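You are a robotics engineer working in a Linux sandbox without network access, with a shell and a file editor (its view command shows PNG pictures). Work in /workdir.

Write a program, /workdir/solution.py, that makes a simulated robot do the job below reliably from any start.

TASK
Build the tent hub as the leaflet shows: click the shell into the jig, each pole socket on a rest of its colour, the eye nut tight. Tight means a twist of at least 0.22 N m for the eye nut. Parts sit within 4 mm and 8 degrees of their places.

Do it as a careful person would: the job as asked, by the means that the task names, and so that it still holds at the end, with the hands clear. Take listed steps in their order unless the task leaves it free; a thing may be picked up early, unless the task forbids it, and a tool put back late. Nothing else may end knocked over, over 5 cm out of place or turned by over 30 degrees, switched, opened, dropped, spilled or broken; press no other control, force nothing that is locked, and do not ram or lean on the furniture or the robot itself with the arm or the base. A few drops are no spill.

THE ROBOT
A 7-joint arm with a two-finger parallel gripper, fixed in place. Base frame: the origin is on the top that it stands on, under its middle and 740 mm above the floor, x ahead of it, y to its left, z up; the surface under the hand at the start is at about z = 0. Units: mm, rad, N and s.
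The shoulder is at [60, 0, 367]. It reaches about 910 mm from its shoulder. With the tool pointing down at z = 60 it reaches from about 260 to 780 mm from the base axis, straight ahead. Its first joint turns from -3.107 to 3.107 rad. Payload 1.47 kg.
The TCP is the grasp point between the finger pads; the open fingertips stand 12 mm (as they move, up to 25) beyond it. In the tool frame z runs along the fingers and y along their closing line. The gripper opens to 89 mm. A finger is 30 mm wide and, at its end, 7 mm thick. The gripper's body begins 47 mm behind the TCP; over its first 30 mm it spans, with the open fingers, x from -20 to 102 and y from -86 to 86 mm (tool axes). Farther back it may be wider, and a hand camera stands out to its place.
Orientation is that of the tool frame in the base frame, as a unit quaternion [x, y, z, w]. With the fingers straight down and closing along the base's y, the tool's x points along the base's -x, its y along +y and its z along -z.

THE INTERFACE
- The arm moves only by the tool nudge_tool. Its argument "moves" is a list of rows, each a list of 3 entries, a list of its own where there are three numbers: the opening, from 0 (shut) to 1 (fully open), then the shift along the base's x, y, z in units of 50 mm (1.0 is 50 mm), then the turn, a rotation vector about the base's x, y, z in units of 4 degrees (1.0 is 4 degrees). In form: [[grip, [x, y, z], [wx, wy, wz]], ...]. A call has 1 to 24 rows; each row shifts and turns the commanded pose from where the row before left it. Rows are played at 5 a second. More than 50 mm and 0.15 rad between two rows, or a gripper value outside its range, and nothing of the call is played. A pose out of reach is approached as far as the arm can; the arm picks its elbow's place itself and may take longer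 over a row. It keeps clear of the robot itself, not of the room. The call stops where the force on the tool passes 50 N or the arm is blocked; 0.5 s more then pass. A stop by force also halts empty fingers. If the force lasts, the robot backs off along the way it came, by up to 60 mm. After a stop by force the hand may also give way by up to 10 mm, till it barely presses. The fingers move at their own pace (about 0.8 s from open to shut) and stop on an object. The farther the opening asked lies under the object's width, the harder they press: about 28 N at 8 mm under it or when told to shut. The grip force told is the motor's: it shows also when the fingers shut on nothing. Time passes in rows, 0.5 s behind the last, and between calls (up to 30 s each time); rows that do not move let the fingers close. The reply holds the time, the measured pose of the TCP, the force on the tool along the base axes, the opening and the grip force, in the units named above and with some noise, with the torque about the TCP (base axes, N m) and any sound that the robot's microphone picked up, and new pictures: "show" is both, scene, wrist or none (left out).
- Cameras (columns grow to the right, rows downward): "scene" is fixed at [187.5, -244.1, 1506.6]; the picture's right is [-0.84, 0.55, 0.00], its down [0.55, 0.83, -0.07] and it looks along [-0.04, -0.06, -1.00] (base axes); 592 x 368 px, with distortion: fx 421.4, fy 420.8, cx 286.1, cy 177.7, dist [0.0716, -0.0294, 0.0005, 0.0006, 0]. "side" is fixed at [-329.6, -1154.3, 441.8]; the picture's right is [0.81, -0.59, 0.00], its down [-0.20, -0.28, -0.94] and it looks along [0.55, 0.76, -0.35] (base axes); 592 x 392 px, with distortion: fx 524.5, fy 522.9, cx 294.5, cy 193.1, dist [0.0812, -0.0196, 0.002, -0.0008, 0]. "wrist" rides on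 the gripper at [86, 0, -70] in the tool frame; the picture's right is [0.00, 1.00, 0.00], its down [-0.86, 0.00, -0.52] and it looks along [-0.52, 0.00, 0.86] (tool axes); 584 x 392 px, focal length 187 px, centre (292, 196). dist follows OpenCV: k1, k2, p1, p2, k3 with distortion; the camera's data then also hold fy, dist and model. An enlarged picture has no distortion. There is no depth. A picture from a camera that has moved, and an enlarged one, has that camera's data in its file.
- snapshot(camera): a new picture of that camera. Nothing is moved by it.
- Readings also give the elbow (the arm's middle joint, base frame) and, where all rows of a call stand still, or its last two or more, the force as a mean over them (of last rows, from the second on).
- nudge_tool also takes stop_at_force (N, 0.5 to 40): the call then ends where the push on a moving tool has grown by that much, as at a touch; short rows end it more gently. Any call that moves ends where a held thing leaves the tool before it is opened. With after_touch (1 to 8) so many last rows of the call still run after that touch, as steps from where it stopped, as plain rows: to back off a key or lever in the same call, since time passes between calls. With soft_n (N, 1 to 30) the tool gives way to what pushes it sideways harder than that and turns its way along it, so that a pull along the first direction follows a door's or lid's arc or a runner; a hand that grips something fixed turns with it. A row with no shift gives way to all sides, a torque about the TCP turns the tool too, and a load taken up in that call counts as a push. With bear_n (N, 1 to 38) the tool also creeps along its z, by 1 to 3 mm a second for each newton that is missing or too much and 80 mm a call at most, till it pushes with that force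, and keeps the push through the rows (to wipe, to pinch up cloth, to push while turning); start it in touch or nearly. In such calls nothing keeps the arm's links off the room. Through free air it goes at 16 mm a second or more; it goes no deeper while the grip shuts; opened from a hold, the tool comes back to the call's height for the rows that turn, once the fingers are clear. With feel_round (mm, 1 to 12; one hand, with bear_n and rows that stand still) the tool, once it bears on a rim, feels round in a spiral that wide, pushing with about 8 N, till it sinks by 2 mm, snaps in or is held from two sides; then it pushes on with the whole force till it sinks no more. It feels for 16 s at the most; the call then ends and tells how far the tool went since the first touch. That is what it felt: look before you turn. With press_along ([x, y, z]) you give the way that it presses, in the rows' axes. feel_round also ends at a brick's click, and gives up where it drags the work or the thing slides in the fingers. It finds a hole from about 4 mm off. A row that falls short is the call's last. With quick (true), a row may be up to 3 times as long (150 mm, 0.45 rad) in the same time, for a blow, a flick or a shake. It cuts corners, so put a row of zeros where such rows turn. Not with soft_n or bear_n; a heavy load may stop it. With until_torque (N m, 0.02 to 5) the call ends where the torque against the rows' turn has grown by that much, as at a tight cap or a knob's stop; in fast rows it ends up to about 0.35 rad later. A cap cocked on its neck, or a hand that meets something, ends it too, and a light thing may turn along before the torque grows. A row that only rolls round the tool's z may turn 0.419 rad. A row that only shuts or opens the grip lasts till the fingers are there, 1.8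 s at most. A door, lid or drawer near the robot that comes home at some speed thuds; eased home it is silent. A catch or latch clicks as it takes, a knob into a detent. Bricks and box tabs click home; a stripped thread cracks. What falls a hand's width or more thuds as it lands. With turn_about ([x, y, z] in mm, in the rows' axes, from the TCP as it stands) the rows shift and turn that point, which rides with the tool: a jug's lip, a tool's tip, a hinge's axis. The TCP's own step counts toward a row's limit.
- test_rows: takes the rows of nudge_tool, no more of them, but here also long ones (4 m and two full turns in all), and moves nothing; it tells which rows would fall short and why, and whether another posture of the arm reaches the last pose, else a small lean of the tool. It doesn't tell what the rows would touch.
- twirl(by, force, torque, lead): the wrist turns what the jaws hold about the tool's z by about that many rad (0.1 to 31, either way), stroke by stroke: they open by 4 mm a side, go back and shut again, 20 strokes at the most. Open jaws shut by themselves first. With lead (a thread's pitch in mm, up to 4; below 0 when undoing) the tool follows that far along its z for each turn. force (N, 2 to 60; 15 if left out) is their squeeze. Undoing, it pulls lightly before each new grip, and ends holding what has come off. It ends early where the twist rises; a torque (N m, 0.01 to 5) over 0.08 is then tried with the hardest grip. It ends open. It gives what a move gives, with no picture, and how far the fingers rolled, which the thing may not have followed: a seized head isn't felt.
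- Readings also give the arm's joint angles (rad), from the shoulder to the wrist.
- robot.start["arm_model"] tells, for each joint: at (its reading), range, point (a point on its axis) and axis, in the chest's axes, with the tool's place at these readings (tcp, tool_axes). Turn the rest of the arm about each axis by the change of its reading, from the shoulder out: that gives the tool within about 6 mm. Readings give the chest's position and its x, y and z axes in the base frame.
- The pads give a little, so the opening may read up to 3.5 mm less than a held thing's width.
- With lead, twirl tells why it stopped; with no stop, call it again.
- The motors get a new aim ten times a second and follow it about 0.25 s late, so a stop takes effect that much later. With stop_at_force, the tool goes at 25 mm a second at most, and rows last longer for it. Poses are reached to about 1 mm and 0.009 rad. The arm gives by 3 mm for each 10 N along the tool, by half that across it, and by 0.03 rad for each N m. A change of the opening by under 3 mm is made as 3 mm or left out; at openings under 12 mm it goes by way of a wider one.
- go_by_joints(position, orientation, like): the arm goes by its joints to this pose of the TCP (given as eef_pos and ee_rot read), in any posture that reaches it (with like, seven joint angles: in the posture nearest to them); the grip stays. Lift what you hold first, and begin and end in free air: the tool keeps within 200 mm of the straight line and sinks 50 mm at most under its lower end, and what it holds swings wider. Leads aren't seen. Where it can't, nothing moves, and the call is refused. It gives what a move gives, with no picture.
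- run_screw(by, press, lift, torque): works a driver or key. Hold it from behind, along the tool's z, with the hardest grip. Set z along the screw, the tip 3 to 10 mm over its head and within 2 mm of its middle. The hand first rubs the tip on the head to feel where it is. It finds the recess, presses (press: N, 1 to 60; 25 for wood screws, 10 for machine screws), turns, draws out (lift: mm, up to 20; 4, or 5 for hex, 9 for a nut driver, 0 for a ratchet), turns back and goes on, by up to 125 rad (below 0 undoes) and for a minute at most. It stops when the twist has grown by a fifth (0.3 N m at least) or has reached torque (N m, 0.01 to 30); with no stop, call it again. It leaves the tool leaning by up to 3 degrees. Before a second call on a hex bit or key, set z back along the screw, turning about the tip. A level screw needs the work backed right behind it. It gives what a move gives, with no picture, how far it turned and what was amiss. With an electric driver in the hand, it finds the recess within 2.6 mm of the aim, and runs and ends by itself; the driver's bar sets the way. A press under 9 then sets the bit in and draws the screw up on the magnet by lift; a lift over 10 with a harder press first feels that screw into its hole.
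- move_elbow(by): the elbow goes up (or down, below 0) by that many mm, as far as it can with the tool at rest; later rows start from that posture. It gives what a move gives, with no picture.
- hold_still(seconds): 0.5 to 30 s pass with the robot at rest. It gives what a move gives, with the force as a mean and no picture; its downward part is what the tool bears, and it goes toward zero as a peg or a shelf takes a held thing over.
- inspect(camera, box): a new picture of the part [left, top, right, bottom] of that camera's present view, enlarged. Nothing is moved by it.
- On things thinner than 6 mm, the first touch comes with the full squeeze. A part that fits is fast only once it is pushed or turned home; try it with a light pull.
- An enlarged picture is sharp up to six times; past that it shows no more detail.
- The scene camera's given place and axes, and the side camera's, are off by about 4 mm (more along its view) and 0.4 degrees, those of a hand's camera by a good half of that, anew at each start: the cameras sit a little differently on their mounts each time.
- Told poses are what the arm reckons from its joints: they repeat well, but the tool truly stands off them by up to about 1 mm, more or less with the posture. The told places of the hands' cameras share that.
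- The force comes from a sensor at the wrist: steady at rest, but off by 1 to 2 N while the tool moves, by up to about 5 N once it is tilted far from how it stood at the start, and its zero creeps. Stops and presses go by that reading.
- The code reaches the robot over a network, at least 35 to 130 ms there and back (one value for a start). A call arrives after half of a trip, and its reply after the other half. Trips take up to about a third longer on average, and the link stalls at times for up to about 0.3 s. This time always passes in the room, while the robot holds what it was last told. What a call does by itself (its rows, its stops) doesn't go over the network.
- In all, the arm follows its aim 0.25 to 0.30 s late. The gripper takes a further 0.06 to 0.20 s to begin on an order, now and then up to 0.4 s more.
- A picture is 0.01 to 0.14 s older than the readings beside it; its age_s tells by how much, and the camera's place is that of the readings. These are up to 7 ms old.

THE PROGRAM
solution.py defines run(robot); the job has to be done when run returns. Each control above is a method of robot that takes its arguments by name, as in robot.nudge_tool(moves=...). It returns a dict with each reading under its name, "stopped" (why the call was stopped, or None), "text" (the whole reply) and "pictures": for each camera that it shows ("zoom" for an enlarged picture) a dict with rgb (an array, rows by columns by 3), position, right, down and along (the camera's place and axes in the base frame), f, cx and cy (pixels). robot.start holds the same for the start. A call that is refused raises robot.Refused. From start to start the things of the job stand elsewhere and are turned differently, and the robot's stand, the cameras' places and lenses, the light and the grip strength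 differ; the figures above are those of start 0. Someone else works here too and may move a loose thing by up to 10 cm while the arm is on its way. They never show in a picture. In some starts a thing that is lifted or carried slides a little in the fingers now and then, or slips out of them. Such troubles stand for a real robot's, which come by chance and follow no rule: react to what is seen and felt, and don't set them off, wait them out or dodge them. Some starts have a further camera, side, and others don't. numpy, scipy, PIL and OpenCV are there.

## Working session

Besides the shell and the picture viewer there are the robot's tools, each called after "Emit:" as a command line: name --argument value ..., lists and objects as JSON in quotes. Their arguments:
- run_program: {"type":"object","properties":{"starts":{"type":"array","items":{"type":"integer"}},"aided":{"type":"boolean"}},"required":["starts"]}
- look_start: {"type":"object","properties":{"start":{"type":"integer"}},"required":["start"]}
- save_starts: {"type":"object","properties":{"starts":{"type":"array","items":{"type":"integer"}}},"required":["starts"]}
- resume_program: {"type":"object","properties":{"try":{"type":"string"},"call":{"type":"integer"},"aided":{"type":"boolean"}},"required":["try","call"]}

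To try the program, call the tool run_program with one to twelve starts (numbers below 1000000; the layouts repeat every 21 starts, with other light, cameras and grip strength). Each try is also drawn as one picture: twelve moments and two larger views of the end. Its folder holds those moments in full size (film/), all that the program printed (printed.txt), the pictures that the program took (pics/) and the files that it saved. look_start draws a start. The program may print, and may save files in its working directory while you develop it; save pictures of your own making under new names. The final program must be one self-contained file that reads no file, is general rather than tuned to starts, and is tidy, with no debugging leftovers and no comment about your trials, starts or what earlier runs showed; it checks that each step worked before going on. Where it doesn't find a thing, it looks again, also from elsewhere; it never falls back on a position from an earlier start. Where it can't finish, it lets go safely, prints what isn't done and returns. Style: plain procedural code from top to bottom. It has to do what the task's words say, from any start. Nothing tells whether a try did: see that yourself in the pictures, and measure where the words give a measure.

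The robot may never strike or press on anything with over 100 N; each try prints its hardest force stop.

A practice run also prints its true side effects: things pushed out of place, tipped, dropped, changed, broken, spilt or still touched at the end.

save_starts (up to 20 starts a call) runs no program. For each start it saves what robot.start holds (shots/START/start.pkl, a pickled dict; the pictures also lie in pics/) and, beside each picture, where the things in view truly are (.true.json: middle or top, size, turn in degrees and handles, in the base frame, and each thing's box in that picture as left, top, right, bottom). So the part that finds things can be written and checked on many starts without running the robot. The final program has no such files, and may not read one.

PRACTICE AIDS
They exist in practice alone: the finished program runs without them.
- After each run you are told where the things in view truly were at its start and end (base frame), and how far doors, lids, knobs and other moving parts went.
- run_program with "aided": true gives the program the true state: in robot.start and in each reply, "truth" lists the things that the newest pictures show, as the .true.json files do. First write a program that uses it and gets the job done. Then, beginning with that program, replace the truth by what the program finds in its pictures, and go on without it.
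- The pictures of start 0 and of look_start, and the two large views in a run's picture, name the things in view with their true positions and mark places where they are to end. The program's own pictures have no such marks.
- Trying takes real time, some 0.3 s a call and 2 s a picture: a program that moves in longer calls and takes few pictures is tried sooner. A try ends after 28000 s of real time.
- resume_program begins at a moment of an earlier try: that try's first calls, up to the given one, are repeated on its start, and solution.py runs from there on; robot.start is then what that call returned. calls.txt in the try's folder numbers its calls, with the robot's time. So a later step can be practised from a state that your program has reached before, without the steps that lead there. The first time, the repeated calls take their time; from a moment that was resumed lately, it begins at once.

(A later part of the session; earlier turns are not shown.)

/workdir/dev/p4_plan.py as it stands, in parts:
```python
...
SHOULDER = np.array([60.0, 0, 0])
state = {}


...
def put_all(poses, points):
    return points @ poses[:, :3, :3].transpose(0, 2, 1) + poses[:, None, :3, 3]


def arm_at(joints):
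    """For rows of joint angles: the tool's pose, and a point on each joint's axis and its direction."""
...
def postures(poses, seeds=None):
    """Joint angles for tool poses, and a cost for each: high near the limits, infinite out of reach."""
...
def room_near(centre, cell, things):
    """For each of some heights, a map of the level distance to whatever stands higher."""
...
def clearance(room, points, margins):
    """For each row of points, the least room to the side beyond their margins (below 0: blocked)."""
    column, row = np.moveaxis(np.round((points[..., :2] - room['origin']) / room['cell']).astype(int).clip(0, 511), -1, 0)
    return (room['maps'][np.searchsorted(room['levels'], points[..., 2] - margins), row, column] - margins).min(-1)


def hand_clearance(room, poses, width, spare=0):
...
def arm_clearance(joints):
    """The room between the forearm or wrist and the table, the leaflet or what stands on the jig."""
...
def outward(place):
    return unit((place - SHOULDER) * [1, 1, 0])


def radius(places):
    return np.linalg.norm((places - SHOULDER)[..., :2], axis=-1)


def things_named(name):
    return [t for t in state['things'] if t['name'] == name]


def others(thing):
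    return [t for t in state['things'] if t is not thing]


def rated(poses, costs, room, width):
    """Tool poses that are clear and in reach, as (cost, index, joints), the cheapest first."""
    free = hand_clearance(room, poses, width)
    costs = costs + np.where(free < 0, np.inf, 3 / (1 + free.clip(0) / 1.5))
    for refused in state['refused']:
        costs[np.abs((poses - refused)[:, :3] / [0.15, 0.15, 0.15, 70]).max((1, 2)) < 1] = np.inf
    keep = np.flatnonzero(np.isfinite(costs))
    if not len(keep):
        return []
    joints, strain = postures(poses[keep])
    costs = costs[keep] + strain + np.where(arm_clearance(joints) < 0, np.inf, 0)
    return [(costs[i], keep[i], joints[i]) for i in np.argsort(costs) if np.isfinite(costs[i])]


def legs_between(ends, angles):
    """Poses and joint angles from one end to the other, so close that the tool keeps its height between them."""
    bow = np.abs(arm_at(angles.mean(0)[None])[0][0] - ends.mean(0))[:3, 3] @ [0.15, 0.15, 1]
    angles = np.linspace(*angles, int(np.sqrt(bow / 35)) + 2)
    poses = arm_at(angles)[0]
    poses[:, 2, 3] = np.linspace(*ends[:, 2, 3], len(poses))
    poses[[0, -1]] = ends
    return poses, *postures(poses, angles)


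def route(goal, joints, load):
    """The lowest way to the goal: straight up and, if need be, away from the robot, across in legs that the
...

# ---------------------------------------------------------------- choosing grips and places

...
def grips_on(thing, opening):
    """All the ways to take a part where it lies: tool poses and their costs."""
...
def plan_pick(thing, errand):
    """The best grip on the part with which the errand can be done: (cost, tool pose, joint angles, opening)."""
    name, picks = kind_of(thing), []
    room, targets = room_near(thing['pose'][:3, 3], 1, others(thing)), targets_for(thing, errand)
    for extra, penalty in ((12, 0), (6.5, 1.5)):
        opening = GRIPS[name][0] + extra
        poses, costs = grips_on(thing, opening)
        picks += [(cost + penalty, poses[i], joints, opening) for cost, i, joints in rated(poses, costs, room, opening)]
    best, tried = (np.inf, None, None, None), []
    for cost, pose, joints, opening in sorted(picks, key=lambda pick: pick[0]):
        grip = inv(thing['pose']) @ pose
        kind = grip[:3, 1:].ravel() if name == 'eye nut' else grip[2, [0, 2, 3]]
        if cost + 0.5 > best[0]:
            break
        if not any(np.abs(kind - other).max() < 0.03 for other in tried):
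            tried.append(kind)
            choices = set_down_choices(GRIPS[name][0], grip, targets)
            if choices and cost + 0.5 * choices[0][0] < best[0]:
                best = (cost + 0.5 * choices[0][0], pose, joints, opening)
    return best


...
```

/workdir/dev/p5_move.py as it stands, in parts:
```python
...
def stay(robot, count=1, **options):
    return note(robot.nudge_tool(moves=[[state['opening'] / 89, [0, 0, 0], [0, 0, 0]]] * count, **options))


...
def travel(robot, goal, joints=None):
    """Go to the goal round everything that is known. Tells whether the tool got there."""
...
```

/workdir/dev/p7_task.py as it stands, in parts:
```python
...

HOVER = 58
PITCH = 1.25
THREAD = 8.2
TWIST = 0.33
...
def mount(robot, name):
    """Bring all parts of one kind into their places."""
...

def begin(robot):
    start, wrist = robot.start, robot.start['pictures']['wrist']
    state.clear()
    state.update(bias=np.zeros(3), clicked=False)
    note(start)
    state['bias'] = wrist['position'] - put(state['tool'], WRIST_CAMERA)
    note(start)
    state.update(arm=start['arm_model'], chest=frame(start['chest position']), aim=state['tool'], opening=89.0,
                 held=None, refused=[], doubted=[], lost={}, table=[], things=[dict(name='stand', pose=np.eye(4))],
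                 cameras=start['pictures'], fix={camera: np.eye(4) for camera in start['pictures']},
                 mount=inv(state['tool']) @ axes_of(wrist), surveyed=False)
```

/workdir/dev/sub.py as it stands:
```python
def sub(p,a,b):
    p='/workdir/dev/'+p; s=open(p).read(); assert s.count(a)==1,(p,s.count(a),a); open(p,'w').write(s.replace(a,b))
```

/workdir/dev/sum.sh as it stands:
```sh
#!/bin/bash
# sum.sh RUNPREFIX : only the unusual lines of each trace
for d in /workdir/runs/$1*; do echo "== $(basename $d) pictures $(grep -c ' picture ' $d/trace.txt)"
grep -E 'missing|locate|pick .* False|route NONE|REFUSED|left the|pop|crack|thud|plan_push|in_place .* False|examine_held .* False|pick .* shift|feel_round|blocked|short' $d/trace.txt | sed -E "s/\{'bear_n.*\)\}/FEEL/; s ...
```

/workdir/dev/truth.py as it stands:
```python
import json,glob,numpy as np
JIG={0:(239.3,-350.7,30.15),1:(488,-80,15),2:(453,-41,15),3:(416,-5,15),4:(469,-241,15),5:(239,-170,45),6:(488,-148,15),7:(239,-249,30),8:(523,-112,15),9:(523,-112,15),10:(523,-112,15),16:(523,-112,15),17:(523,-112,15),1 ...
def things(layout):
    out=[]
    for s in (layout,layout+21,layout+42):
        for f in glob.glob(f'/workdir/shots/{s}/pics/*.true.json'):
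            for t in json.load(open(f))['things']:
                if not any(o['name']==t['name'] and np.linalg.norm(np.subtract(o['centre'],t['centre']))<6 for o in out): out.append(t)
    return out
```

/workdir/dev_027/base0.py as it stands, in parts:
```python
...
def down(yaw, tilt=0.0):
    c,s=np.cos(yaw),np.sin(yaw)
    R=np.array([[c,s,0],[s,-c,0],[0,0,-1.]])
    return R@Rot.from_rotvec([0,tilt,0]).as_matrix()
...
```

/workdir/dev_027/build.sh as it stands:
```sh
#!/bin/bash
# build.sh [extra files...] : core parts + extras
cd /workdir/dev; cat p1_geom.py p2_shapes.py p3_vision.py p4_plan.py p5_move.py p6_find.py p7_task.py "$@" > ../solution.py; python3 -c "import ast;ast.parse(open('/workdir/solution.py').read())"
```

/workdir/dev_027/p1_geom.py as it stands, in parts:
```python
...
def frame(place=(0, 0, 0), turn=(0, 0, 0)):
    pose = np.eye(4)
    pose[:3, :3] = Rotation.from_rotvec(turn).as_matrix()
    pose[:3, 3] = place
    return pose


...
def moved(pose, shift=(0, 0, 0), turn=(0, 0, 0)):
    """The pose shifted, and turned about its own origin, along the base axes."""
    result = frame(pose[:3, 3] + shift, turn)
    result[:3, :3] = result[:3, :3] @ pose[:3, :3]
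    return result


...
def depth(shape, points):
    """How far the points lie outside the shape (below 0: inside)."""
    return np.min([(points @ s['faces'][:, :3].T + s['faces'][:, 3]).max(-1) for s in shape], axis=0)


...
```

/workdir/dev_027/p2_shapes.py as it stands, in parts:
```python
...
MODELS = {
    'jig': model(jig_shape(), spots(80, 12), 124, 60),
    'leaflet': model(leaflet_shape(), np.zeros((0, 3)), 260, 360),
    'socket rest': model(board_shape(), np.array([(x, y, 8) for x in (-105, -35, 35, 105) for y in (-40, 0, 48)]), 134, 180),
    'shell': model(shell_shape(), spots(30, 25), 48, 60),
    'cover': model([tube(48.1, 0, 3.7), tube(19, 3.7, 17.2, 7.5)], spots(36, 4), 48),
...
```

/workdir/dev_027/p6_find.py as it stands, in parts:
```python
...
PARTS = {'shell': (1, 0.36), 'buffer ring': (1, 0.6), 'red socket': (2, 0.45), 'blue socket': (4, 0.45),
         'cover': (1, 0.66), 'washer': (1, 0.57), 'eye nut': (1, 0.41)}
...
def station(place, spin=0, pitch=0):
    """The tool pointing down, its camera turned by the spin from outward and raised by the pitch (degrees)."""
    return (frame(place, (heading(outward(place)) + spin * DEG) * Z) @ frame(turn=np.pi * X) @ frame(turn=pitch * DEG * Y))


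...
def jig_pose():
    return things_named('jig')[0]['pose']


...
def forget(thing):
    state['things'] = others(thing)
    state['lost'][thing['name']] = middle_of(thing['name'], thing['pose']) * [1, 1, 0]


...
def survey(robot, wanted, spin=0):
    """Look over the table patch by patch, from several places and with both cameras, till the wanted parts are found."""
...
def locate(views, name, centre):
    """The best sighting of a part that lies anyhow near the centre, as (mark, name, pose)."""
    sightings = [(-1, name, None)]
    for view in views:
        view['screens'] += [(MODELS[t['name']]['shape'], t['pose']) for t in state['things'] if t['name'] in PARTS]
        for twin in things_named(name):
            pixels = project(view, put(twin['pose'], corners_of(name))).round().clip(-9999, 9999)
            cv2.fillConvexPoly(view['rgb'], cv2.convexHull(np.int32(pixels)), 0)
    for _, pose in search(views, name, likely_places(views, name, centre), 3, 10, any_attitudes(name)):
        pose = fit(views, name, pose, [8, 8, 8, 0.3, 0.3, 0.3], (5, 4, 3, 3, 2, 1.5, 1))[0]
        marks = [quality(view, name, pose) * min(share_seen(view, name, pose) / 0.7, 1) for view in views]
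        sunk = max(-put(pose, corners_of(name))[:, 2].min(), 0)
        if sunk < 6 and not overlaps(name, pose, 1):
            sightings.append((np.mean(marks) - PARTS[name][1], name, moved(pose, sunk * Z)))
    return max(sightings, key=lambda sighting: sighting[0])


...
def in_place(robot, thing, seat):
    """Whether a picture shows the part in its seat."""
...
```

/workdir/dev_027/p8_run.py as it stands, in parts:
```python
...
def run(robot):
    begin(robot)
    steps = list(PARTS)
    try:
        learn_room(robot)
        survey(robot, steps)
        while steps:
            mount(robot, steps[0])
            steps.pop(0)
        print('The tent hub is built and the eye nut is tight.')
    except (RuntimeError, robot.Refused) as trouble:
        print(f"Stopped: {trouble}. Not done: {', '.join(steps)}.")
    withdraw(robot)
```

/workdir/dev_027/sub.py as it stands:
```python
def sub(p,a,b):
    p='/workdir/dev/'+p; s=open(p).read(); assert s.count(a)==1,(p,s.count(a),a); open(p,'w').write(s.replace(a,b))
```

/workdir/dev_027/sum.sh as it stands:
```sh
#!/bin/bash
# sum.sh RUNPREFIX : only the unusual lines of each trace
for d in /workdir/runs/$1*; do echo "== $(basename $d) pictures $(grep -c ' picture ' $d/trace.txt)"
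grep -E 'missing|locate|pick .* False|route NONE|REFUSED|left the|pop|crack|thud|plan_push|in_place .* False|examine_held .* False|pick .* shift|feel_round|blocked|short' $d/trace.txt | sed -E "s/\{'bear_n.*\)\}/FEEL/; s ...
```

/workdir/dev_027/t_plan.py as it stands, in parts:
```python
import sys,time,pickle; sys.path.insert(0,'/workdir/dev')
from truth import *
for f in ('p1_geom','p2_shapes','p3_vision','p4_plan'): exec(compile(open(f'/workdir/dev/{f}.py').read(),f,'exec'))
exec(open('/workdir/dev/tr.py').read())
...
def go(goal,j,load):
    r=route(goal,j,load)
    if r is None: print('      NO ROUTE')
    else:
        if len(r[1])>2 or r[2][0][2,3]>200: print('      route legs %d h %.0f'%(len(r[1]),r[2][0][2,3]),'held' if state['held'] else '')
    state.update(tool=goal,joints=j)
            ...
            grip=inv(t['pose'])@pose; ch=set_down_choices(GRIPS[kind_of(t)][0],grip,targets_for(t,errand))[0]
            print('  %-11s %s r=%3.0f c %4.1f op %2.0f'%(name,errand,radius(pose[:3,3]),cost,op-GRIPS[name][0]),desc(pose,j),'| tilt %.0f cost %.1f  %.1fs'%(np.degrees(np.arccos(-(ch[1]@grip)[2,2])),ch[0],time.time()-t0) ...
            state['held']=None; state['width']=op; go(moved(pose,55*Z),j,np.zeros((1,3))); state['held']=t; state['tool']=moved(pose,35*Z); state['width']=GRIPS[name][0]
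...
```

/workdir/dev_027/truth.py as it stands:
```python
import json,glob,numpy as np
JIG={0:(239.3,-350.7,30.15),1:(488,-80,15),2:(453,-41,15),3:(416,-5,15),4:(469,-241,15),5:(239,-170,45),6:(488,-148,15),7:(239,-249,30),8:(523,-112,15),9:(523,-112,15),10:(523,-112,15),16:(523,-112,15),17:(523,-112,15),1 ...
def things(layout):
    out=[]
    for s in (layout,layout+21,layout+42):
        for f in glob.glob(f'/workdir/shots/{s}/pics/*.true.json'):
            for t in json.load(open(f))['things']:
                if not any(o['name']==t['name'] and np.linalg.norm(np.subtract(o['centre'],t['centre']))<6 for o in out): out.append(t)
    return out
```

```bash
cd /workdir/dev; python3 - <<'E'
from sub import sub
sub('t_plan.py',"    if r is None: print('      NO ROUTE')\n","""    if r is None:
        print('      NO ROUTE'); _n[0]+=1; pickle.dump((state,goal,j,load),open('/tmp/nr/%s_%d.pkl'%(L,_n[0]),'wb'))
""")
sub('t_plan.py',"def go(","_n=[0]\ndef go(")
E
mkdir -p /tmp/nr; rm -f /tmp/nr/*; export OMP_NUM_THREADS=1 OPENBLAS_NUM_THREADS=1; (python3 t_plan.py 2 5 7 10 >/dev/null & python3 t_plan.py 14 15 18 > /dev/null; wait); ls /tmp/nr
cat > t_route.py <<'E'
import sys,glob,pickle,time; sys.path.insert(0,'/workdir/dev')
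from truth import *
for f in ('p1_geom','p2_shapes','p3_vision','p4_plan'): exec(compile(open(f'/workdir/dev/{f}.py').read(),f,'exec'))
np.set_printoptions(precision=1, suppress=True, linewidth=200)
def diag(goal,joints,load):
    start, things = state['tool'], others(state['held'])
    room, open_room = (room_near((start[:3, 3] + goal[:3, 3]) / 2, 4, some) for some in (things, [t for t in things if t['name'] != 'stand']))
    near = radius(np.array([start[:3, 3], goal[:3, 3]])) < 300
    for height in np.arange(min(start[2, 3], goal[2, 3]), 480, 15)[[0,2,4,7,11,16]]:
        raised = np.array([moved(pose, max(height - pose[2, 3], 0) * Z) for pose in (start, goal)])
        for out in (130,) if near.any() else (0,):
            ends = np.array([moved(pose, out * close * outward(pose[:3, 3])) for pose, close in zip(raised, near)])
            angles, costs = postures(np.vstack([ends, raised]), [state['joints'], joints] * 2)
            c0=costs
            poses, angles, costs = legs_between(ends, angles[:2])
            path = np.vstack([np.linspace(a, b, 40) for a, b in zip(angles, angles[1:])])
            across, slides = arm_at(path)[0], np.vstack(np.linspace(raised, ends, 12))
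            rise, slid, carried = (put_all(tools, load) for tools in (np.linspace(start, raised[0], 10), slides, across))
            print('   h %.0f'%height,c0,costs,np.array([hand_clearance(room, across, state['width'], 10).min(), arm_clearance(path).min(),
                    hand_clearance(room, slides, state['width'], -3).min(), clearance(open_room, slid, 5).min(),
                    clearance(room, carried, 14).min(), depth(MODELS['stand']['shape'], np.vstack([rise, slid])).min() - 3]))
for f in sorted(glob.glob('/tmp/nr/*.pkl')):
    s,goal,j,load=pickle.load(open(f,'rb')); state.clear(); state.update(s)
    t0=time.time(); r=route(goal,j,load)
    print(f[8:],state['held'] and state['held']['name'],'from',state['tool'][:3,3],'tilt %.0f'%np.degrees(np.arccos(-state['tool'][2,2])),state['joints'],'to',goal[:3,3],'tilt %.0f'%np.degrees(np.arccos(-goal[2,2])),j, r and 'OK h %.0f legs %d'%(r[2][0][2,3],len(r[1])),'%.1fs'%(time.time()-t0))
    if r is None and len(sys.argv)>1: diag(goal,j,load)
E
python3 t_route.py d
```

```text
10_5.pkl
14_1.pkl
14_2.pkl
15_3.pkl
18_4.pkl
18_5.pkl
2_1.pkl
5_2.pkl
7_3.pkl
7_4.pkl
10_5.pkl blue socket from [181.8 137.2  75.7] tilt 42 [ 0.9  0.5 -0.   2.6 -0.   0.8 -0.2] to [ 341.1 -255.2   82.7] tilt 42 [-1.3  0.7  0.3  2.1  0.4  0.9  0.4] None 3.5s
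   h 76 [0. 0. 0. 0.] [0. 0.] [-20.   34.5  16.3 168.3 -14.    4.7]
   h 106 [0. 0. 0. 0.] [0. 0.] [-12.5  46.4  17.3 181.4  70.   -2.8]
   h 136 [0. 0. 0. 0.] [0. 0.] [ 23.8  59.6  64.9 202.4  70.   -2.8]
   h 181 [0. 0. 0. 0.] [0. 0.] [ 40.3  81.   64.9 225.4 126.8  -2.8]
   h 241 [0. 0. 0. 0.] [0. 0.] [ 71.5 110.7  64.9 258.2 126.8  -2.8]
   h 316 [0. 0. 0. 0.] [0. 0.] [104.7 130.7  64.9 272.7 126.8  -2.8]
14_1.pkl None from [523.9 -23.7  94.2] tilt 2 [-0.   0.6 -0.   2.2 -0.   0.4 -0.3] to [286.7 361.4  82.3] tilt 0 [ 1.   0.5  0.   2.4  0.   0.2 -1. ] None 1.2s
   h 82 [0. 0. 0. 0.] [0. 0.] [-24.4 -15.7  33.9 101.2 -14.  146.7]
   h 112 [0. 0. 0. 0.] [0. 0.] [-20.   -7.1  33.9 101.2 -10.2 146.7]
   h 142 [0. 0. 0. 0.] [0. 0.] [-20.    4.6  33.9 101.2  -0.9 146.7]
   h 187 [0. 0. 0. 0.] [0. 0.] [-19.7  24.   33.9 101.2  28.7 146.7]
   h 247 [0. 0. 0. 0.] [0. 0.] [-14.5  31.1  33.9 101.2  63.2 146.7]
   h 322 [0. 0. 0. 0.] [0. 0.] [-14.5  31.1  33.9 101.2  82.9 218.3]
14_2.pkl blue socket from [104.2 259.3  70.6] tilt 28 [ 1.8  0.4 -0.2  2.6 -0.3  0.6 -0.3] to [472.5  25.7  98.5] tilt 27 [-0.8  0.6  0.6  2.4  0.4  0.3  1.3] None 3.6s
   h 71 [0.  1.5 0.  1.5] [0.  0.  1.5] [-20.   -0.6   9.3   8.1  -6.4   8.3]
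   h 101 [0.  1.6 0.  1.6] [0.  0.  1.6] [-20.    4.1   9.3  11.9  -0.9  -9.5]
   h 131 [0. 2. 0. 2.] [0. 0. 2.] [-20.   12.4  89.6  49.8  12.2  -9.5]
   h 176 [0.  2.7 0.  2.7] [0.  0.  2.7] [-15.   28.5  95.8  70.   22.   -9.5]
   h 236 [0.  3.6 0.  3.6] [0.  3.6] [ -5.2  32.8  95.8 104.5  54.3  -9.5]
   h 311 [0.  3.1 0.  3.1] [0.  3.1] [ -3.5  37.1  95.8 201.5  81.3  -9.5]
15_3.pkl eye nut from [ 403.1 -699.7   65.5] tilt 40 [-1.4  1.5  0.4  0.7  0.3  0.7  1.7] to [407.  215.2  81.1] tilt 64 [-0.4  1.4  0.4  2.5 -0.7 -1.2 -0.9] None 1.2s
   h 65 [0.1 0.2 0.1 0.2] [0.1 0.2 0.7 0.2] [-20.7   0.2 108.7 218.8 -14.  264.6]
   h 95 [0.1 0.3 0.1 0.3] [0.1 0.2 0.9 0.3] [-19.9  10.6 108.7 222.6 -14.  264.6]
   h 125 [0.1 0.5 0.1 0.5] [0.1 0.3 1.3 0.5] [-19.9  21.8 108.7 229.2 -14.  264.6]
   h 170 [0.1 1.4 0.1 1.4] [0.1 0.4 2.2 1.4] [-18.8  37.2 108.7 235.9 -14.  264.6]
   h 230 [0.1 3.7 0.1 3.7] [0.1 1.9 3.7] [-16.3  52.4 108.7 250.8 -14.  264.6]
   h 305 [0.2 7.5 0.2 7.5] [0.2 0.8 0.6 7.5] [-13.2  77.4 108.7 253.7 -14.  264.6]
18_4.pkl None from [339.7 221.2  94. ] tilt 2 [0.6 0.4 0.1 2.6 0.  0.1 1.7] to [-45.7 288.   90.3] tilt 0 [ 1.9  0.4 -0.   2.8 -0.   0.   0.4] None 1.0s
   h 90 [0.  0.1 0.  0.1] [0.  0.1] [-11.8 102.1  10.4 287.   47.1  63. ]
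   h 120 [0.  0.1 0.  0.1] [0.  0.1] [ -2.6 130.3  10.4 306.1  65.2  63. ]
   h 150 [0.  0.1 0.  0.1] [0.  0.1] [ -2.6 160.3  10.4 321.4  65.2  63. ]
   h 195 [0. 0. 0. 0.] [0. 0.] [ -2.6 205.3  10.4 336.7  65.2  75. ]
   h 255 [0. 0. 0. 0.] [0. 0.] [ -2.6 265.3  10.4 371.1  65.2  75. ]
   h 330 [0. 0. 0. 0.] [0. 0.] [ -2.6 303.1  10.4 384.6  65.2  75. ]
18_5.pkl red socket from [-45.7 288.   70.3] tilt 0 [ 1.9  0.4 -0.   2.8 -0.   0.   0.4] to [261.6 220.4  94. ] tilt 5 [0.5 0.3 0.3 2.8 0.  0.  2.8] None 2.9s
   h 70 [0.  1.6 0.  1.7] [0.  1.6] [ -2.6  89.7  10.4  -5.  -14.    6.6]
   h 100 [0.1 1.6 0.1 1.7] [0.1 1.6] [ -2.6 109.5  10.4  -5.  -14.    4.1]
   h 130 [0.1 1.6 0.1 1.5] [0.1 1.6] [ -2.6 139.6  10.4 159.3  -6.4   4.1]
   h 175 [0.  1.6 0.  1.4] [0.  1.6] [ -2.6 184.8  10.4 193.6   8.4   4.1]
   h 235 [0.  1.8 0.  1.1] [0.  1.8] [ -2.6 240.2  10.4 228.    8.4   4.1]
   h 310 [0.  1.8 0.  1. ] [0.  1.8] [ -2.6 266.4  10.4 308.2   8.4   4.1]
2_1.pkl red socket from [ 65.6 258.   65.3] tilt 14 [1.4 0.3 0.1 2.8 0.1 0.3 0.2] to [390.9 -57.6  97.4] tilt 13 [-0.   0.4 -0.1  2.5 -0.1  0.4 -0.3] None 2.9s
   h 65 [0. 0. 0. 0.] [0. 0.] [22.7 95.8 13.1 10.3 -0.9 12.3]
   h 95 [0. 0. 0. 0.] [0. 0.] [ 22.7 103.2  13.1  10.3  -0.9 -17.7]
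   h 125 [0. 0. 0. 0.] [0. 0.] [ 64.3 131.8  36.4 241.5  77.5 -19.5]
   h 170 [0. 0. 0. 0.] [0. 0.] [ 83.1 160.8  87.2 261.7 131.1 -19.5]
   h 230 [0. 0. 0. 0.] [0. 0.] [117.9 191.   87.2 294.6 153.  -19. ]
   h 305 [0. 0. 0. 0.] [0. 0.] [164.1 216.7  87.2 394.8 153.  -15.4]
5_2.pkl red socket from [180.4  -1.2  66.6] tilt 28 [ 0.3  0.3 -0.2  3.  -0.2  0.4 -0.1] to [  18.4 -532.7   81.6] tilt 28 [-1.2  0.9 -0.3  1.7 -0.3  0.8 -0.9] None 3.1s
   h 67 [0.  0.  0.9 0. ] [0. 0.] [-20.   28.1  16.9  21.7 -14.   12.3]
   h 97 [0. 0. 1. 0.] [0. 0.] [-20.   39.9  16.9 128.7  22.7 -12.1]
   h 127 [0. 0. 1. 0.] [0. 0.] [-18.8  56.4  28.4 260.5  37.5 -13.5]
   h 172 [0.  0.  0.8 0. ] [0. 0.] [  0.6  81.   28.4 270.8  57.2 -13.5]
   h 232 [0.  0.  0.6 0. ] [0. 0. 0.] [ 30.2 110.2  28.4 283.8  88.4 -13.5]
   h 307 [0.  0.  0.7 0. ] [0. 0. 0.] [ 88.3 129.4  28.4 285.3 112.1 -11.2]
7_3.pkl red socket from [238.5  95.   72. ] tilt 7 [ 0.2  0.2  0.2  3.  -0.  -0.   0.4] to [ 171.5 -212.    95.7] tilt 10 [-1.8  0.3  0.5  3.  -0.1 -0.2  2.4] None 1.0s
   h 72 [0.  3.4 1.3 inf] [0.  3.4] [-5.9 70.3 52.3 -1.2  2.9 42.1]
   h 102 [0.  3.9 1.2 inf] [0.  3.9] [ 1.4 81.1 60.1  2.6  2.4 42.1]
   h 132 [0.1 7.2 1.2 inf] [0.1 7.2] [ 16.7  95.6  60.1 163.1  43.3  42.1]
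   h 177 [0.2 8.9 1.  inf] [0.2 8.9] [ 44.5 121.8  60.1 179.6  62.4  42.1]
   h 237 [0.1 5.5 1.1 inf] [0.1 5.5] [109.7 154.9  60.1 208.  104.4  42.1]
   h 312 [0.  3.1 1.2 inf] [0.  3.1] [125.2 167.   60.4 235.7 186.7  42.1]
7_4.pkl None from [ 171.5 -212.    95.7] tilt 10 [-1.8  0.3  0.5  3.  -0.1 -0.2  2.4] to [354.7  -3.4  82.3] tilt 0 [-0.   0.4  0.   2.8 -0.  -0.  -1.1] None 1.0s
   h 82 [3.4 0.  inf 0.1] [3.4 0. ] [-22.4  10.   -8.6  -5.  -14.   79. ]
   h 112 [4.6 0.  inf 0.2] [4.6 0. ] [-20.   24.9  -6.1   2.6  -6.4  79. ]
   h 142 [9.1 0.  inf 0.2] [9.1 0. ] [-20.   39.7  -4.   17.9   8.9  79. ]
   h 187 [8.  0.  inf 0.1] [8.  0.7 0. ] [-18.2  62.   13.1  52.3  43.3  79. ]
   h 247 [5.1 0.  inf 0. ] [5.1 0.4 0. ] [29.8 90.9 47.5 82.9 73.9 79. ]
   h 322 [2.9 0.  inf 0. ] [2.9 0.1 0. ] [ 48.8  90.9  69.7 147.8 138.8  79. ]
```

```bash
cd /workdir/dev; python3 - <<'E'
from sub import sub
s=open('p4_plan.py').read()
a=s.index('def legs_between('); b=s.index('# ---------------------------------------------------------------- choosing grips')
s=s[:a]+'''def legs_between(ends, angles, bend):
    """Poses and joint angles from one end to the other, bent outward by so much, and so close together
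    that the tool keeps its height between them."""
    bow = np.abs(arm_at(angles.mean(0)[None])[0][0] - ends.mean(0))[:3, 3] @ [0.15, 0.15, 1]
    angles = np.linspace(*angles, max(int(np.sqrt(bow / 35)) + 2, 4 if bend else 2))
    poses = arm_at(angles)[0]
    poses[:, 2, 3] = np.linspace(*ends[:, 2, 3], len(poses))
    poses[:, :3, 3] += bend * np.sin(np.linspace(0, np.pi, len(poses)))[:, None] * outward(poses[:, :3, 3])
    poses[[0, -1]] = ends
    return poses, *postures(poses, angles)


def way_out(pose, height, out, low):
    """The corners of a way from the pose up to the height and, if it is near the robot, so far outward.
    With low, the outward part comes first."""
    up, away = max(height - pose[2, 3], 0) * Z, out * (radius(pose[:3, 3]) < 320) * outward(pose[:3, 3])
    return np.array([pose, moved(pose, away if low else up), moved(pose, up + away)])


def route(goal, joints, load):
    """A low way to the goal: straight up, across in legs that the joints run, and straight down. Gives the
    poses of these three parts, or None. The load is points in the tool's axes."""
    start, things = state['tool'], others(state['held'])
    room, open_room = (room_near((start[:3, 3] + goal[:3, 3]) / 2, 4, some)
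                       for some in (things, [t for t in things if t['name'] != 'stand']))
    near = radius(np.array([start[:3, 3], goal[:3, 3]])).min() < 320
    options = product((0, 15, 30, 45, 60, 80, 100, 125, 150, 180, 220, 270, 330),
                      [(0, 0)] + near * [(70, 0), (130, 0), (70, 1), (130, 1)], (0, -90, 70, -190))
    for rise, (out, low), bend in sorted(options, key=lambda option: option[0] + 0.2 * option[1][0] + 0.6 * abs(option[2])):
        ways = np.array([way_out(pose, min(start[2, 3], goal[2, 3]) + rise, out, low) for pose in (start, goal)])
        straight = np.linspace(ways[:, :2], ways[:, 1:], 12)
        slides = np.vstack(straight[:, :, 1 - low])
        if min(hand_clearance(room, slides, state['width'], -3).min(), clearance(open_room, put_all(slides, load), 5).min(),
               depth(MODELS['stand']['shape'], put_all(straight.reshape(-1, 4, 4)[2:], load)).min() - 3) < 0:
            continue
        angles, costs = postures(np.vstack([ways[:, 2], ways[:, 1]]), [state['joints'], joints] * 2)
        if np.isinf(costs[1::2]).any() or np.isinf(costs[::2]).any() and np.abs(ways[0, 2] - start).max() > 1:
            continue
        poses, angles, costs = legs_between(ways[:, 2], angles[:2], bend)
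        path = np.vstack([np.linspace(a, b, 30) for a, b in zip(angles, angles[1:])])
        across = arm_at(path)[0]
        if np.isfinite(costs[1:]).all() and min(hand_clearance(room, across, state['width'], 10).min(), arm_clearance(path).min(),
                                                clearance(room, put_all(across, load), 14).min()) > 0:
            return ways[0, 1:], list(zip(poses[1:], angles[1:])), ways[1, 1::-1]
    return None


'''+s[b:]
open('p4_plan.py','w').write(s)
sub('p4_plan.py',"""    costs = costs[keep] + strain + np.where(arm_clearance(joints) < 0, np.inf, 0)
""","""    strain = np.maximum(strain, postures(poses[keep] + (frame(HOVER * Z) - np.eye(4)), joints)[1])
    costs = costs[keep] + strain + np.where(arm_clearance(joints) < 0, np.inf, 0)
""")
sub('p4_plan.py',"state = {}\n","HOVER = 58\nstate = {}\n")
sub('p7_task.py',"HOVER = 58\n","")
sub('t_plan.py',"r[2][0][2,3]>200: print('      route legs %d h %.0f'%(len(r[1]),r[2][0][2,3])","r[0][-1][2,3]>200: print('      route legs %d h %.0f'%(len(r[1]),r[0][-1][2,3])")
sub('t_route.py',"(r[2][0][2,3],len","(r[0][-1][2,3],len")
E
export OMP_NUM_THREADS=1 OPENBLAS_NUM_THREADS=1; python3 t_route.py | cut -c1-12,100-
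```

```text
Traceback (most recent call last):
  File "/workdir/dev/t_route.py", line 24, in <module>
    t0=time.time(); r=route(goal,j,load)
                      ~~~~~^^^^^^^^^^^^^
  File "p4_plan", line 160, in route
TypeError: can't multiply sequence by non-int of type 'numpy.bool'
```

```bash
cd /workdir/dev; python3 - <<'E'
from sub import sub
sub('p4_plan.py',"""    near = radius(np.array([start[:3, 3], goal[:3, 3]])).min() < 320
    options = product((0, 15, 30, 45, 60, 80, 100, 125, 150, 180, 220, 270, 330),
                      [(0, 0)] + near * [(70, 0), (130, 0), (70, 1), (130, 1)], (0, -90, 70, -190))
""","""    near = radius(np.array([start[:3, 3], goal[:3, 3]])).min() < 320
    exits = [(0, 0), (70, 0), (130, 0), (70, 1), (130, 1)] if near else [(0, 0)]
    options = product((0, 15, 30, 45, 60, 80, 100, 125, 150, 180, 220, 270, 330), exits, (0, -90, 70, -190))
""")
E
export OMP_NUM_THREADS=1 OPENBLAS_NUM_THREADS=1; python3 t_route.py | sed -E 's/from.*\] (OK|None)/\1/'
```

```text
10_5.pkl blue socket OK h 106 legs 1 0.6s
14_1.pkl None OK h 94 legs 3 0.9s
14_2.pkl blue socket OK h 116 legs 3 2.0s
15_3.pkl eye nut OK h 65 legs 3 0.9s
18_4.pkl None OK h 120 legs 1 0.7s
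18_5.pkl red socket OK h 115 legs 1 0.6s
2_1.pkl red socket OK h 65 legs 1 0.3s
5_2.pkl red socket OK h 147 legs 2 1.5s
7_3.pkl red socket None 4.0s
7_4.pkl None OK h 96 legs 3 0.4s
```

```bash
cd /workdir/dev; python3 - <<'E'
from sub import sub
sub('p4_plan.py','''def rated(poses''','''def close_to(poses, pose, angle, distance):
    return np.abs((poses - pose)[:, :3] / [angle, angle, angle, distance]).max((1, 2)) < 1


def rated(poses''')
sub('p4_plan.py',"costs[np.abs((poses - refused)[:, :3] / [0.15, 0.15, 0.15, 70]).max((1, 2)) < 1] = np.inf","costs[close_to(poses, refused, 0.15, 70)] = np.inf")
sub('p4_plan.py',"""        poses, costs = grips_on(thing, opening)
""","""        poses, costs = grips_on(thing, opening)
        costs -= 1.5 * close_to(poses, moved(state['tool'], -HOVER * Z), 0.28, 25)
""")
sub('p6_find.py',"np.mean(marks) - PARTS[name][1], name","np.mean(marks) - min(PARTS[name][1], 0.55), name")
sub('p7_task.py','''def begin(robot):''','''def sockets_stay(robot):
    """Look at all sockets once more from above. One that has left its seat is forgotten."""
    doubtful = things_named('red socket') + things_named('blue socket')
    state['opening'] = 89
    for spin in (0, 90, -90, 45):
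        if doubtful and travel(robot, station(jig_pose()[:3, 3] + 150 * Z, spin, 12)):
            stay(robot)
            doubtful = [thing for thing in doubtful if not in_place(robot, thing, thing['pose'])]
    for thing in doubtful:
        forget(thing)
    return not doubtful


def mount_sockets(robot):
    for _ in range(3):
        mount(robot, 'red socket')
        mount(robot, 'blue socket')
        if sockets_stay(robot):
            return
    raise RuntimeError('the sockets do not stay in their seats')


def begin(robot):''')
sub('p8_run.py',"""    steps = list(PARTS)
""","""    steps = ['shell', 'buffer ring', 'sockets', 'cover', 'washer', 'eye nut']
""")
sub('p8_run.py',"""        survey(robot, steps)
        while steps:
            mount(robot, steps[0])
""","""        survey(robot, PARTS)
        while steps:
            if steps[0] == 'sockets':
                mount_sockets(robot)
            else:
                mount(robot, steps[0])
""")
E
./build.sh p8_run.py hooks.py
```

```text
(no output)
```

Emit:
run_program --starts '[0,5]' --aided true

```text
start 0: the program ran to its end; ended at 776 s after 428 calls; force stops 0; side effects: none; picture: runs/030_start0/film.png
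truly, at the start (base frame, mm): buffer ring middle [105.0, -546.0, 9.0], turned 166.0 degrees; blue pole socket middle [350.0, -100.0, 9.0], turned -135.0 degrees; blue pole socket middle [231.0, -165.0, 17.0], turned 0.0 degrees; blue pole socket middle [386.0, 33.0, 9.0], turned -139.0 degrees; blue pole socket middle [259.0, 32.0, 17.0], turned 87.0 degrees; red pole socket middle [28.0, -227.0, 9.0], turned -94.0 degrees; red pole socket middle [221.0, -213.0, 9.0], turned -176.0 degrees; hub cover middle [-9.0, -582.0, 9.0], turned 92.0 degrees; thick washer middle [221.0, -549.0, 4.0], turned 94.0 degrees; hub shell middle [342.0, -694.0, 33.0], turned 28.0 degrees; eye nut middle [375.0, -520.0, 9.0], turned 168.0 degrees; leaflet middle [522.0, -396.0, 133.0], turned -90.0 degrees; socket rest middle [235.0, -65.0, 9.0], turned -90.0 degrees
truly, at the end (base frame, mm): buffer ring middle [240.0, -350.0, 26.0], turned -149.0 degrees; blue pole socket middle [301.0, -316.0, 26.0], turned 30.0 degrees; blue pole socket middle [298.0, -384.0, 26.0], turned -30.0 degrees; blue pole socket middle [240.0, -280.0, 26.0], turned 90.0 degrees; blue pole socket middle [241.0, -419.0, 26.0], turned -90.0 degrees; red pole socket middle [181.0, -385.0, 26.0], turned -150.0 degrees; red pole socket middle [180.0, -315.0, 26.0], turned 150.0 degrees; hub cover middle [240.0, -351.0, 45.0], turned 122.0 degrees; thick washer middle [240.0, -350.0, 58.0], turned 109.0 degrees; hub shell middle [240.0, -350.0, 38.0], turned 30.0 degrees; eye nut middle [240.0, -350.0, 88.0], turned 73.0 degrees; leaflet middle [522.0, -396.0, 133.0], turned -90.0 degrees; socket rest middle [235.0, -65.0, 9.0], turned -90.0 degrees
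The tent hub is built and the eye nut is tight.

start 5: the program ran to its end; ended at 643 s after 370 calls; force stops 0; side effects: none; picture: runs/030_start5/film.png
truly, at the start (base frame, mm): buffer ring middle [11.0, -530.0, 9.0], turned -178.0 degrees; blue pole socket middle [395.0, 121.0, 17.0], turned -128.0 degrees; blue pole socket middle [644.0, 53.0, 9.0], turned -23.0 degrees; blue pole socket middle [417.0, -162.0, 9.0], turned 81.0 degrees; blue pole socket middle [532.0, 73.0, 9.0], turned -126.0 degrees; red pole socket middle [173.0, -4.0, 9.0], turned 21.0 degrees; red pole socket middle [338.0, 71.0, 17.0], turned -34.0 degrees; hub cover middle [-142.0, -423.0, 9.0], turned -13.0 degrees; thick washer middle [290.0, -330.0, 4.0], turned 69.0 degrees; hub shell middle [10.0, -252.0, 33.0], turned -83.0 degrees; eye nut middle [180.0, -438.0, 9.0], turned -74.0 degrees; leaflet middle [490.0, -354.0, 133.0], turned -131.0 degrees; socket rest middle [375.0, 118.0, 9.0], turned -124.0 degrees
truly, at the end (base frame, mm): buffer ring middle [241.0, -170.0, 26.0], turned -110.0 degrees; blue pole socket middle [395.0, 121.0, 17.0], turned -128.0 degrees; blue pole socket middle [644.0, 53.0, 9.0], turned -23.0 degrees; blue pole socket middle [417.0, -162.0, 9.0], turned 81.0 degrees; blue pole socket middle [532.0, 73.0, 9.0], turned -126.0 degrees; red pole socket middle [223.0, -105.0, 26.0], turned 104.0 degrees; red pole socket middle [11.0, -531.0, 9.0], turned 160.0 degrees; hub cover middle [-142.0, -423.0, 9.0], turned -13.0 degrees; thick washer middle [290.0, -330.0, 4.0], turned 69.0 degrees; hub shell middle [240.0, -170.0, 38.0], turned -15.0 degrees; eye nut middle [180.0, -438.0, 9.0], turned -74.0 degrees
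Stopped: the red socket could not be fitted. Not done: sockets, cover, washer, eye nut.
```

```bash
cd /workdir; dev/sum.sh 030; grep -h TRUE runs/030_start0/trace.txt | cut -c17-140 | head -30
```

```text
== 030_start0 pictures 67
  > survey missing [] (26.3s)
  > plan_pick red socket seat cost inf False op None
  > plan_pick red socket shift cost 11.5 [ 181.  -216.6   31.9] tilt 35.0 yaw 4.1 op 29.8
  > plan_pick red socket shift cost 10.3 [ 181.9 -216.5   31.9] tilt 35.0 yaw 4.1 op 24.3
  > pick red socket shift True
  > pick blue socket seat False
  > locate blue socket mark 0.07 [ 337.6 -185.2    9.4] tilt 89.0 yaw -129.1
  > plan_pick eye nut stand cost inf False op None
  > plan_pick eye nut shift cost 4.2 [ 375.7 -513.9   25.8] tilt 0.1 yaw -100.7 op 50.8
  > plan_pick eye nut shift cost 3.0 [ 375.8 -514.7   25.8] tilt 0.1 yaw -101.8 op 50.8
  > pick eye nut shift True
== 030_start5 pictures 75
5 go_by_joints REFUSED it found no way there; nothing moved
  > survey missing [] (37.6s)
  > pick buffer ring seat False
  > locate buffer ring mark 0.03 [ -15.7 -462.5    0.4] tilt 1.3 yaw -102.7
  > route NONE
164 go_by   t287 [  10.7 -530.6   63.5] F [0.2, 0.2, -0.1] T -0.01 w 0.0 22.5 [-1.52  0.64 -0.12  2.02 -0.09  0.44 -1.88] DROP
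  > locate red socket mark 0.10 [  21.5 -541.     9.2] tilt 89.3 yaw -159.1
  > route NONE
283 nudge 4  t488 [  10.4 -530.8   66.4] F [0.0, -0.1, -0.3] T -0.02 w 0.0 22.6  stopped in row 4: DROP
  > locate red socket mark 0.07 [  20.2 -534.4    9.3] tilt 89.2 yaw -158.6
  > route NONE
345 nudge 4  t594 [  10.2 -530.3   65.4] F [0.0, 0.3, -0.4] T -0.01 w 0.0 23.1  stopped in row 4: DROP
  > locate red socket mark 0.08 [   8.4 -530.8    8.9] tilt 89.7 yaw -179.7
  > route NONE
  TRUE d [-0.2  1.1 33. ] tool [  6.8  -0.6 -32.3] tilt 0 tooltilt 14 (0.3s)
  TRUE d [0.8 1.1 8. ] tool [ 0.3 -1.4 -8. ] tilt 0 tooltilt 0 (0.1s)
  TRUE d [1.  0.6 0.1] tool [-1.2  0.1 -0. ] tilt 2 tooltilt 2 (0.1s)
  TRUE d [-0.8  2.1  0.2] tool [-1.9 -0.3  1.1] tilt 1 tooltilt 35 (0.1s)
  TRUE d [-0.7  0.9 -1.2] tool [-1.1 -0.5  1.2] tilt 1 tooltilt 1 (0.1s)
  TRUE d [ 0.4  1.8 -0.1] tool [-1.8 -0.4  0. ] tilt 2 tooltilt 2 (0.1s)
  TRUE d [ 2.   2.  -0.8] tool [-2.8  0.7  0.7] tilt 71 tooltilt 2 (0.1s)
  TRUE d [-1.3  2.3 -2.9] tool [-2.2 -1.3  3. ] tilt 3 tooltilt 2 (0.1s)
  TRUE d [ 0.5  1.9 -0.1] tool [-1.4 -0.5  1.2] tilt 4 tooltilt 37 (0.1s)
  TRUE d [0.5 1.2 8.9] tool [-1.2  0.2 -8.9] tilt 0 tooltilt 0 (0.1s)
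  TRUE d [0.1 0.5 4.5] tool [-0.5 -0.3 -4.5] tilt 1 tooltilt 1 (0.1s)
  TRUE d [ 0.1  0.7 -0.2] tool [-0.7 -0.1  0.2] tilt 104 tooltilt 0 (0.2s)
  TRUE d [0.5 1.1 0.4] tool [-0.6 -1.1  0. ] tilt 3 tooltilt 42 (0.1s)
  TRUE d [ 0.8  0.2 -2.2] tool [0.2 0.8 2.2] tilt 0 tooltilt 0 (0.1s)
```

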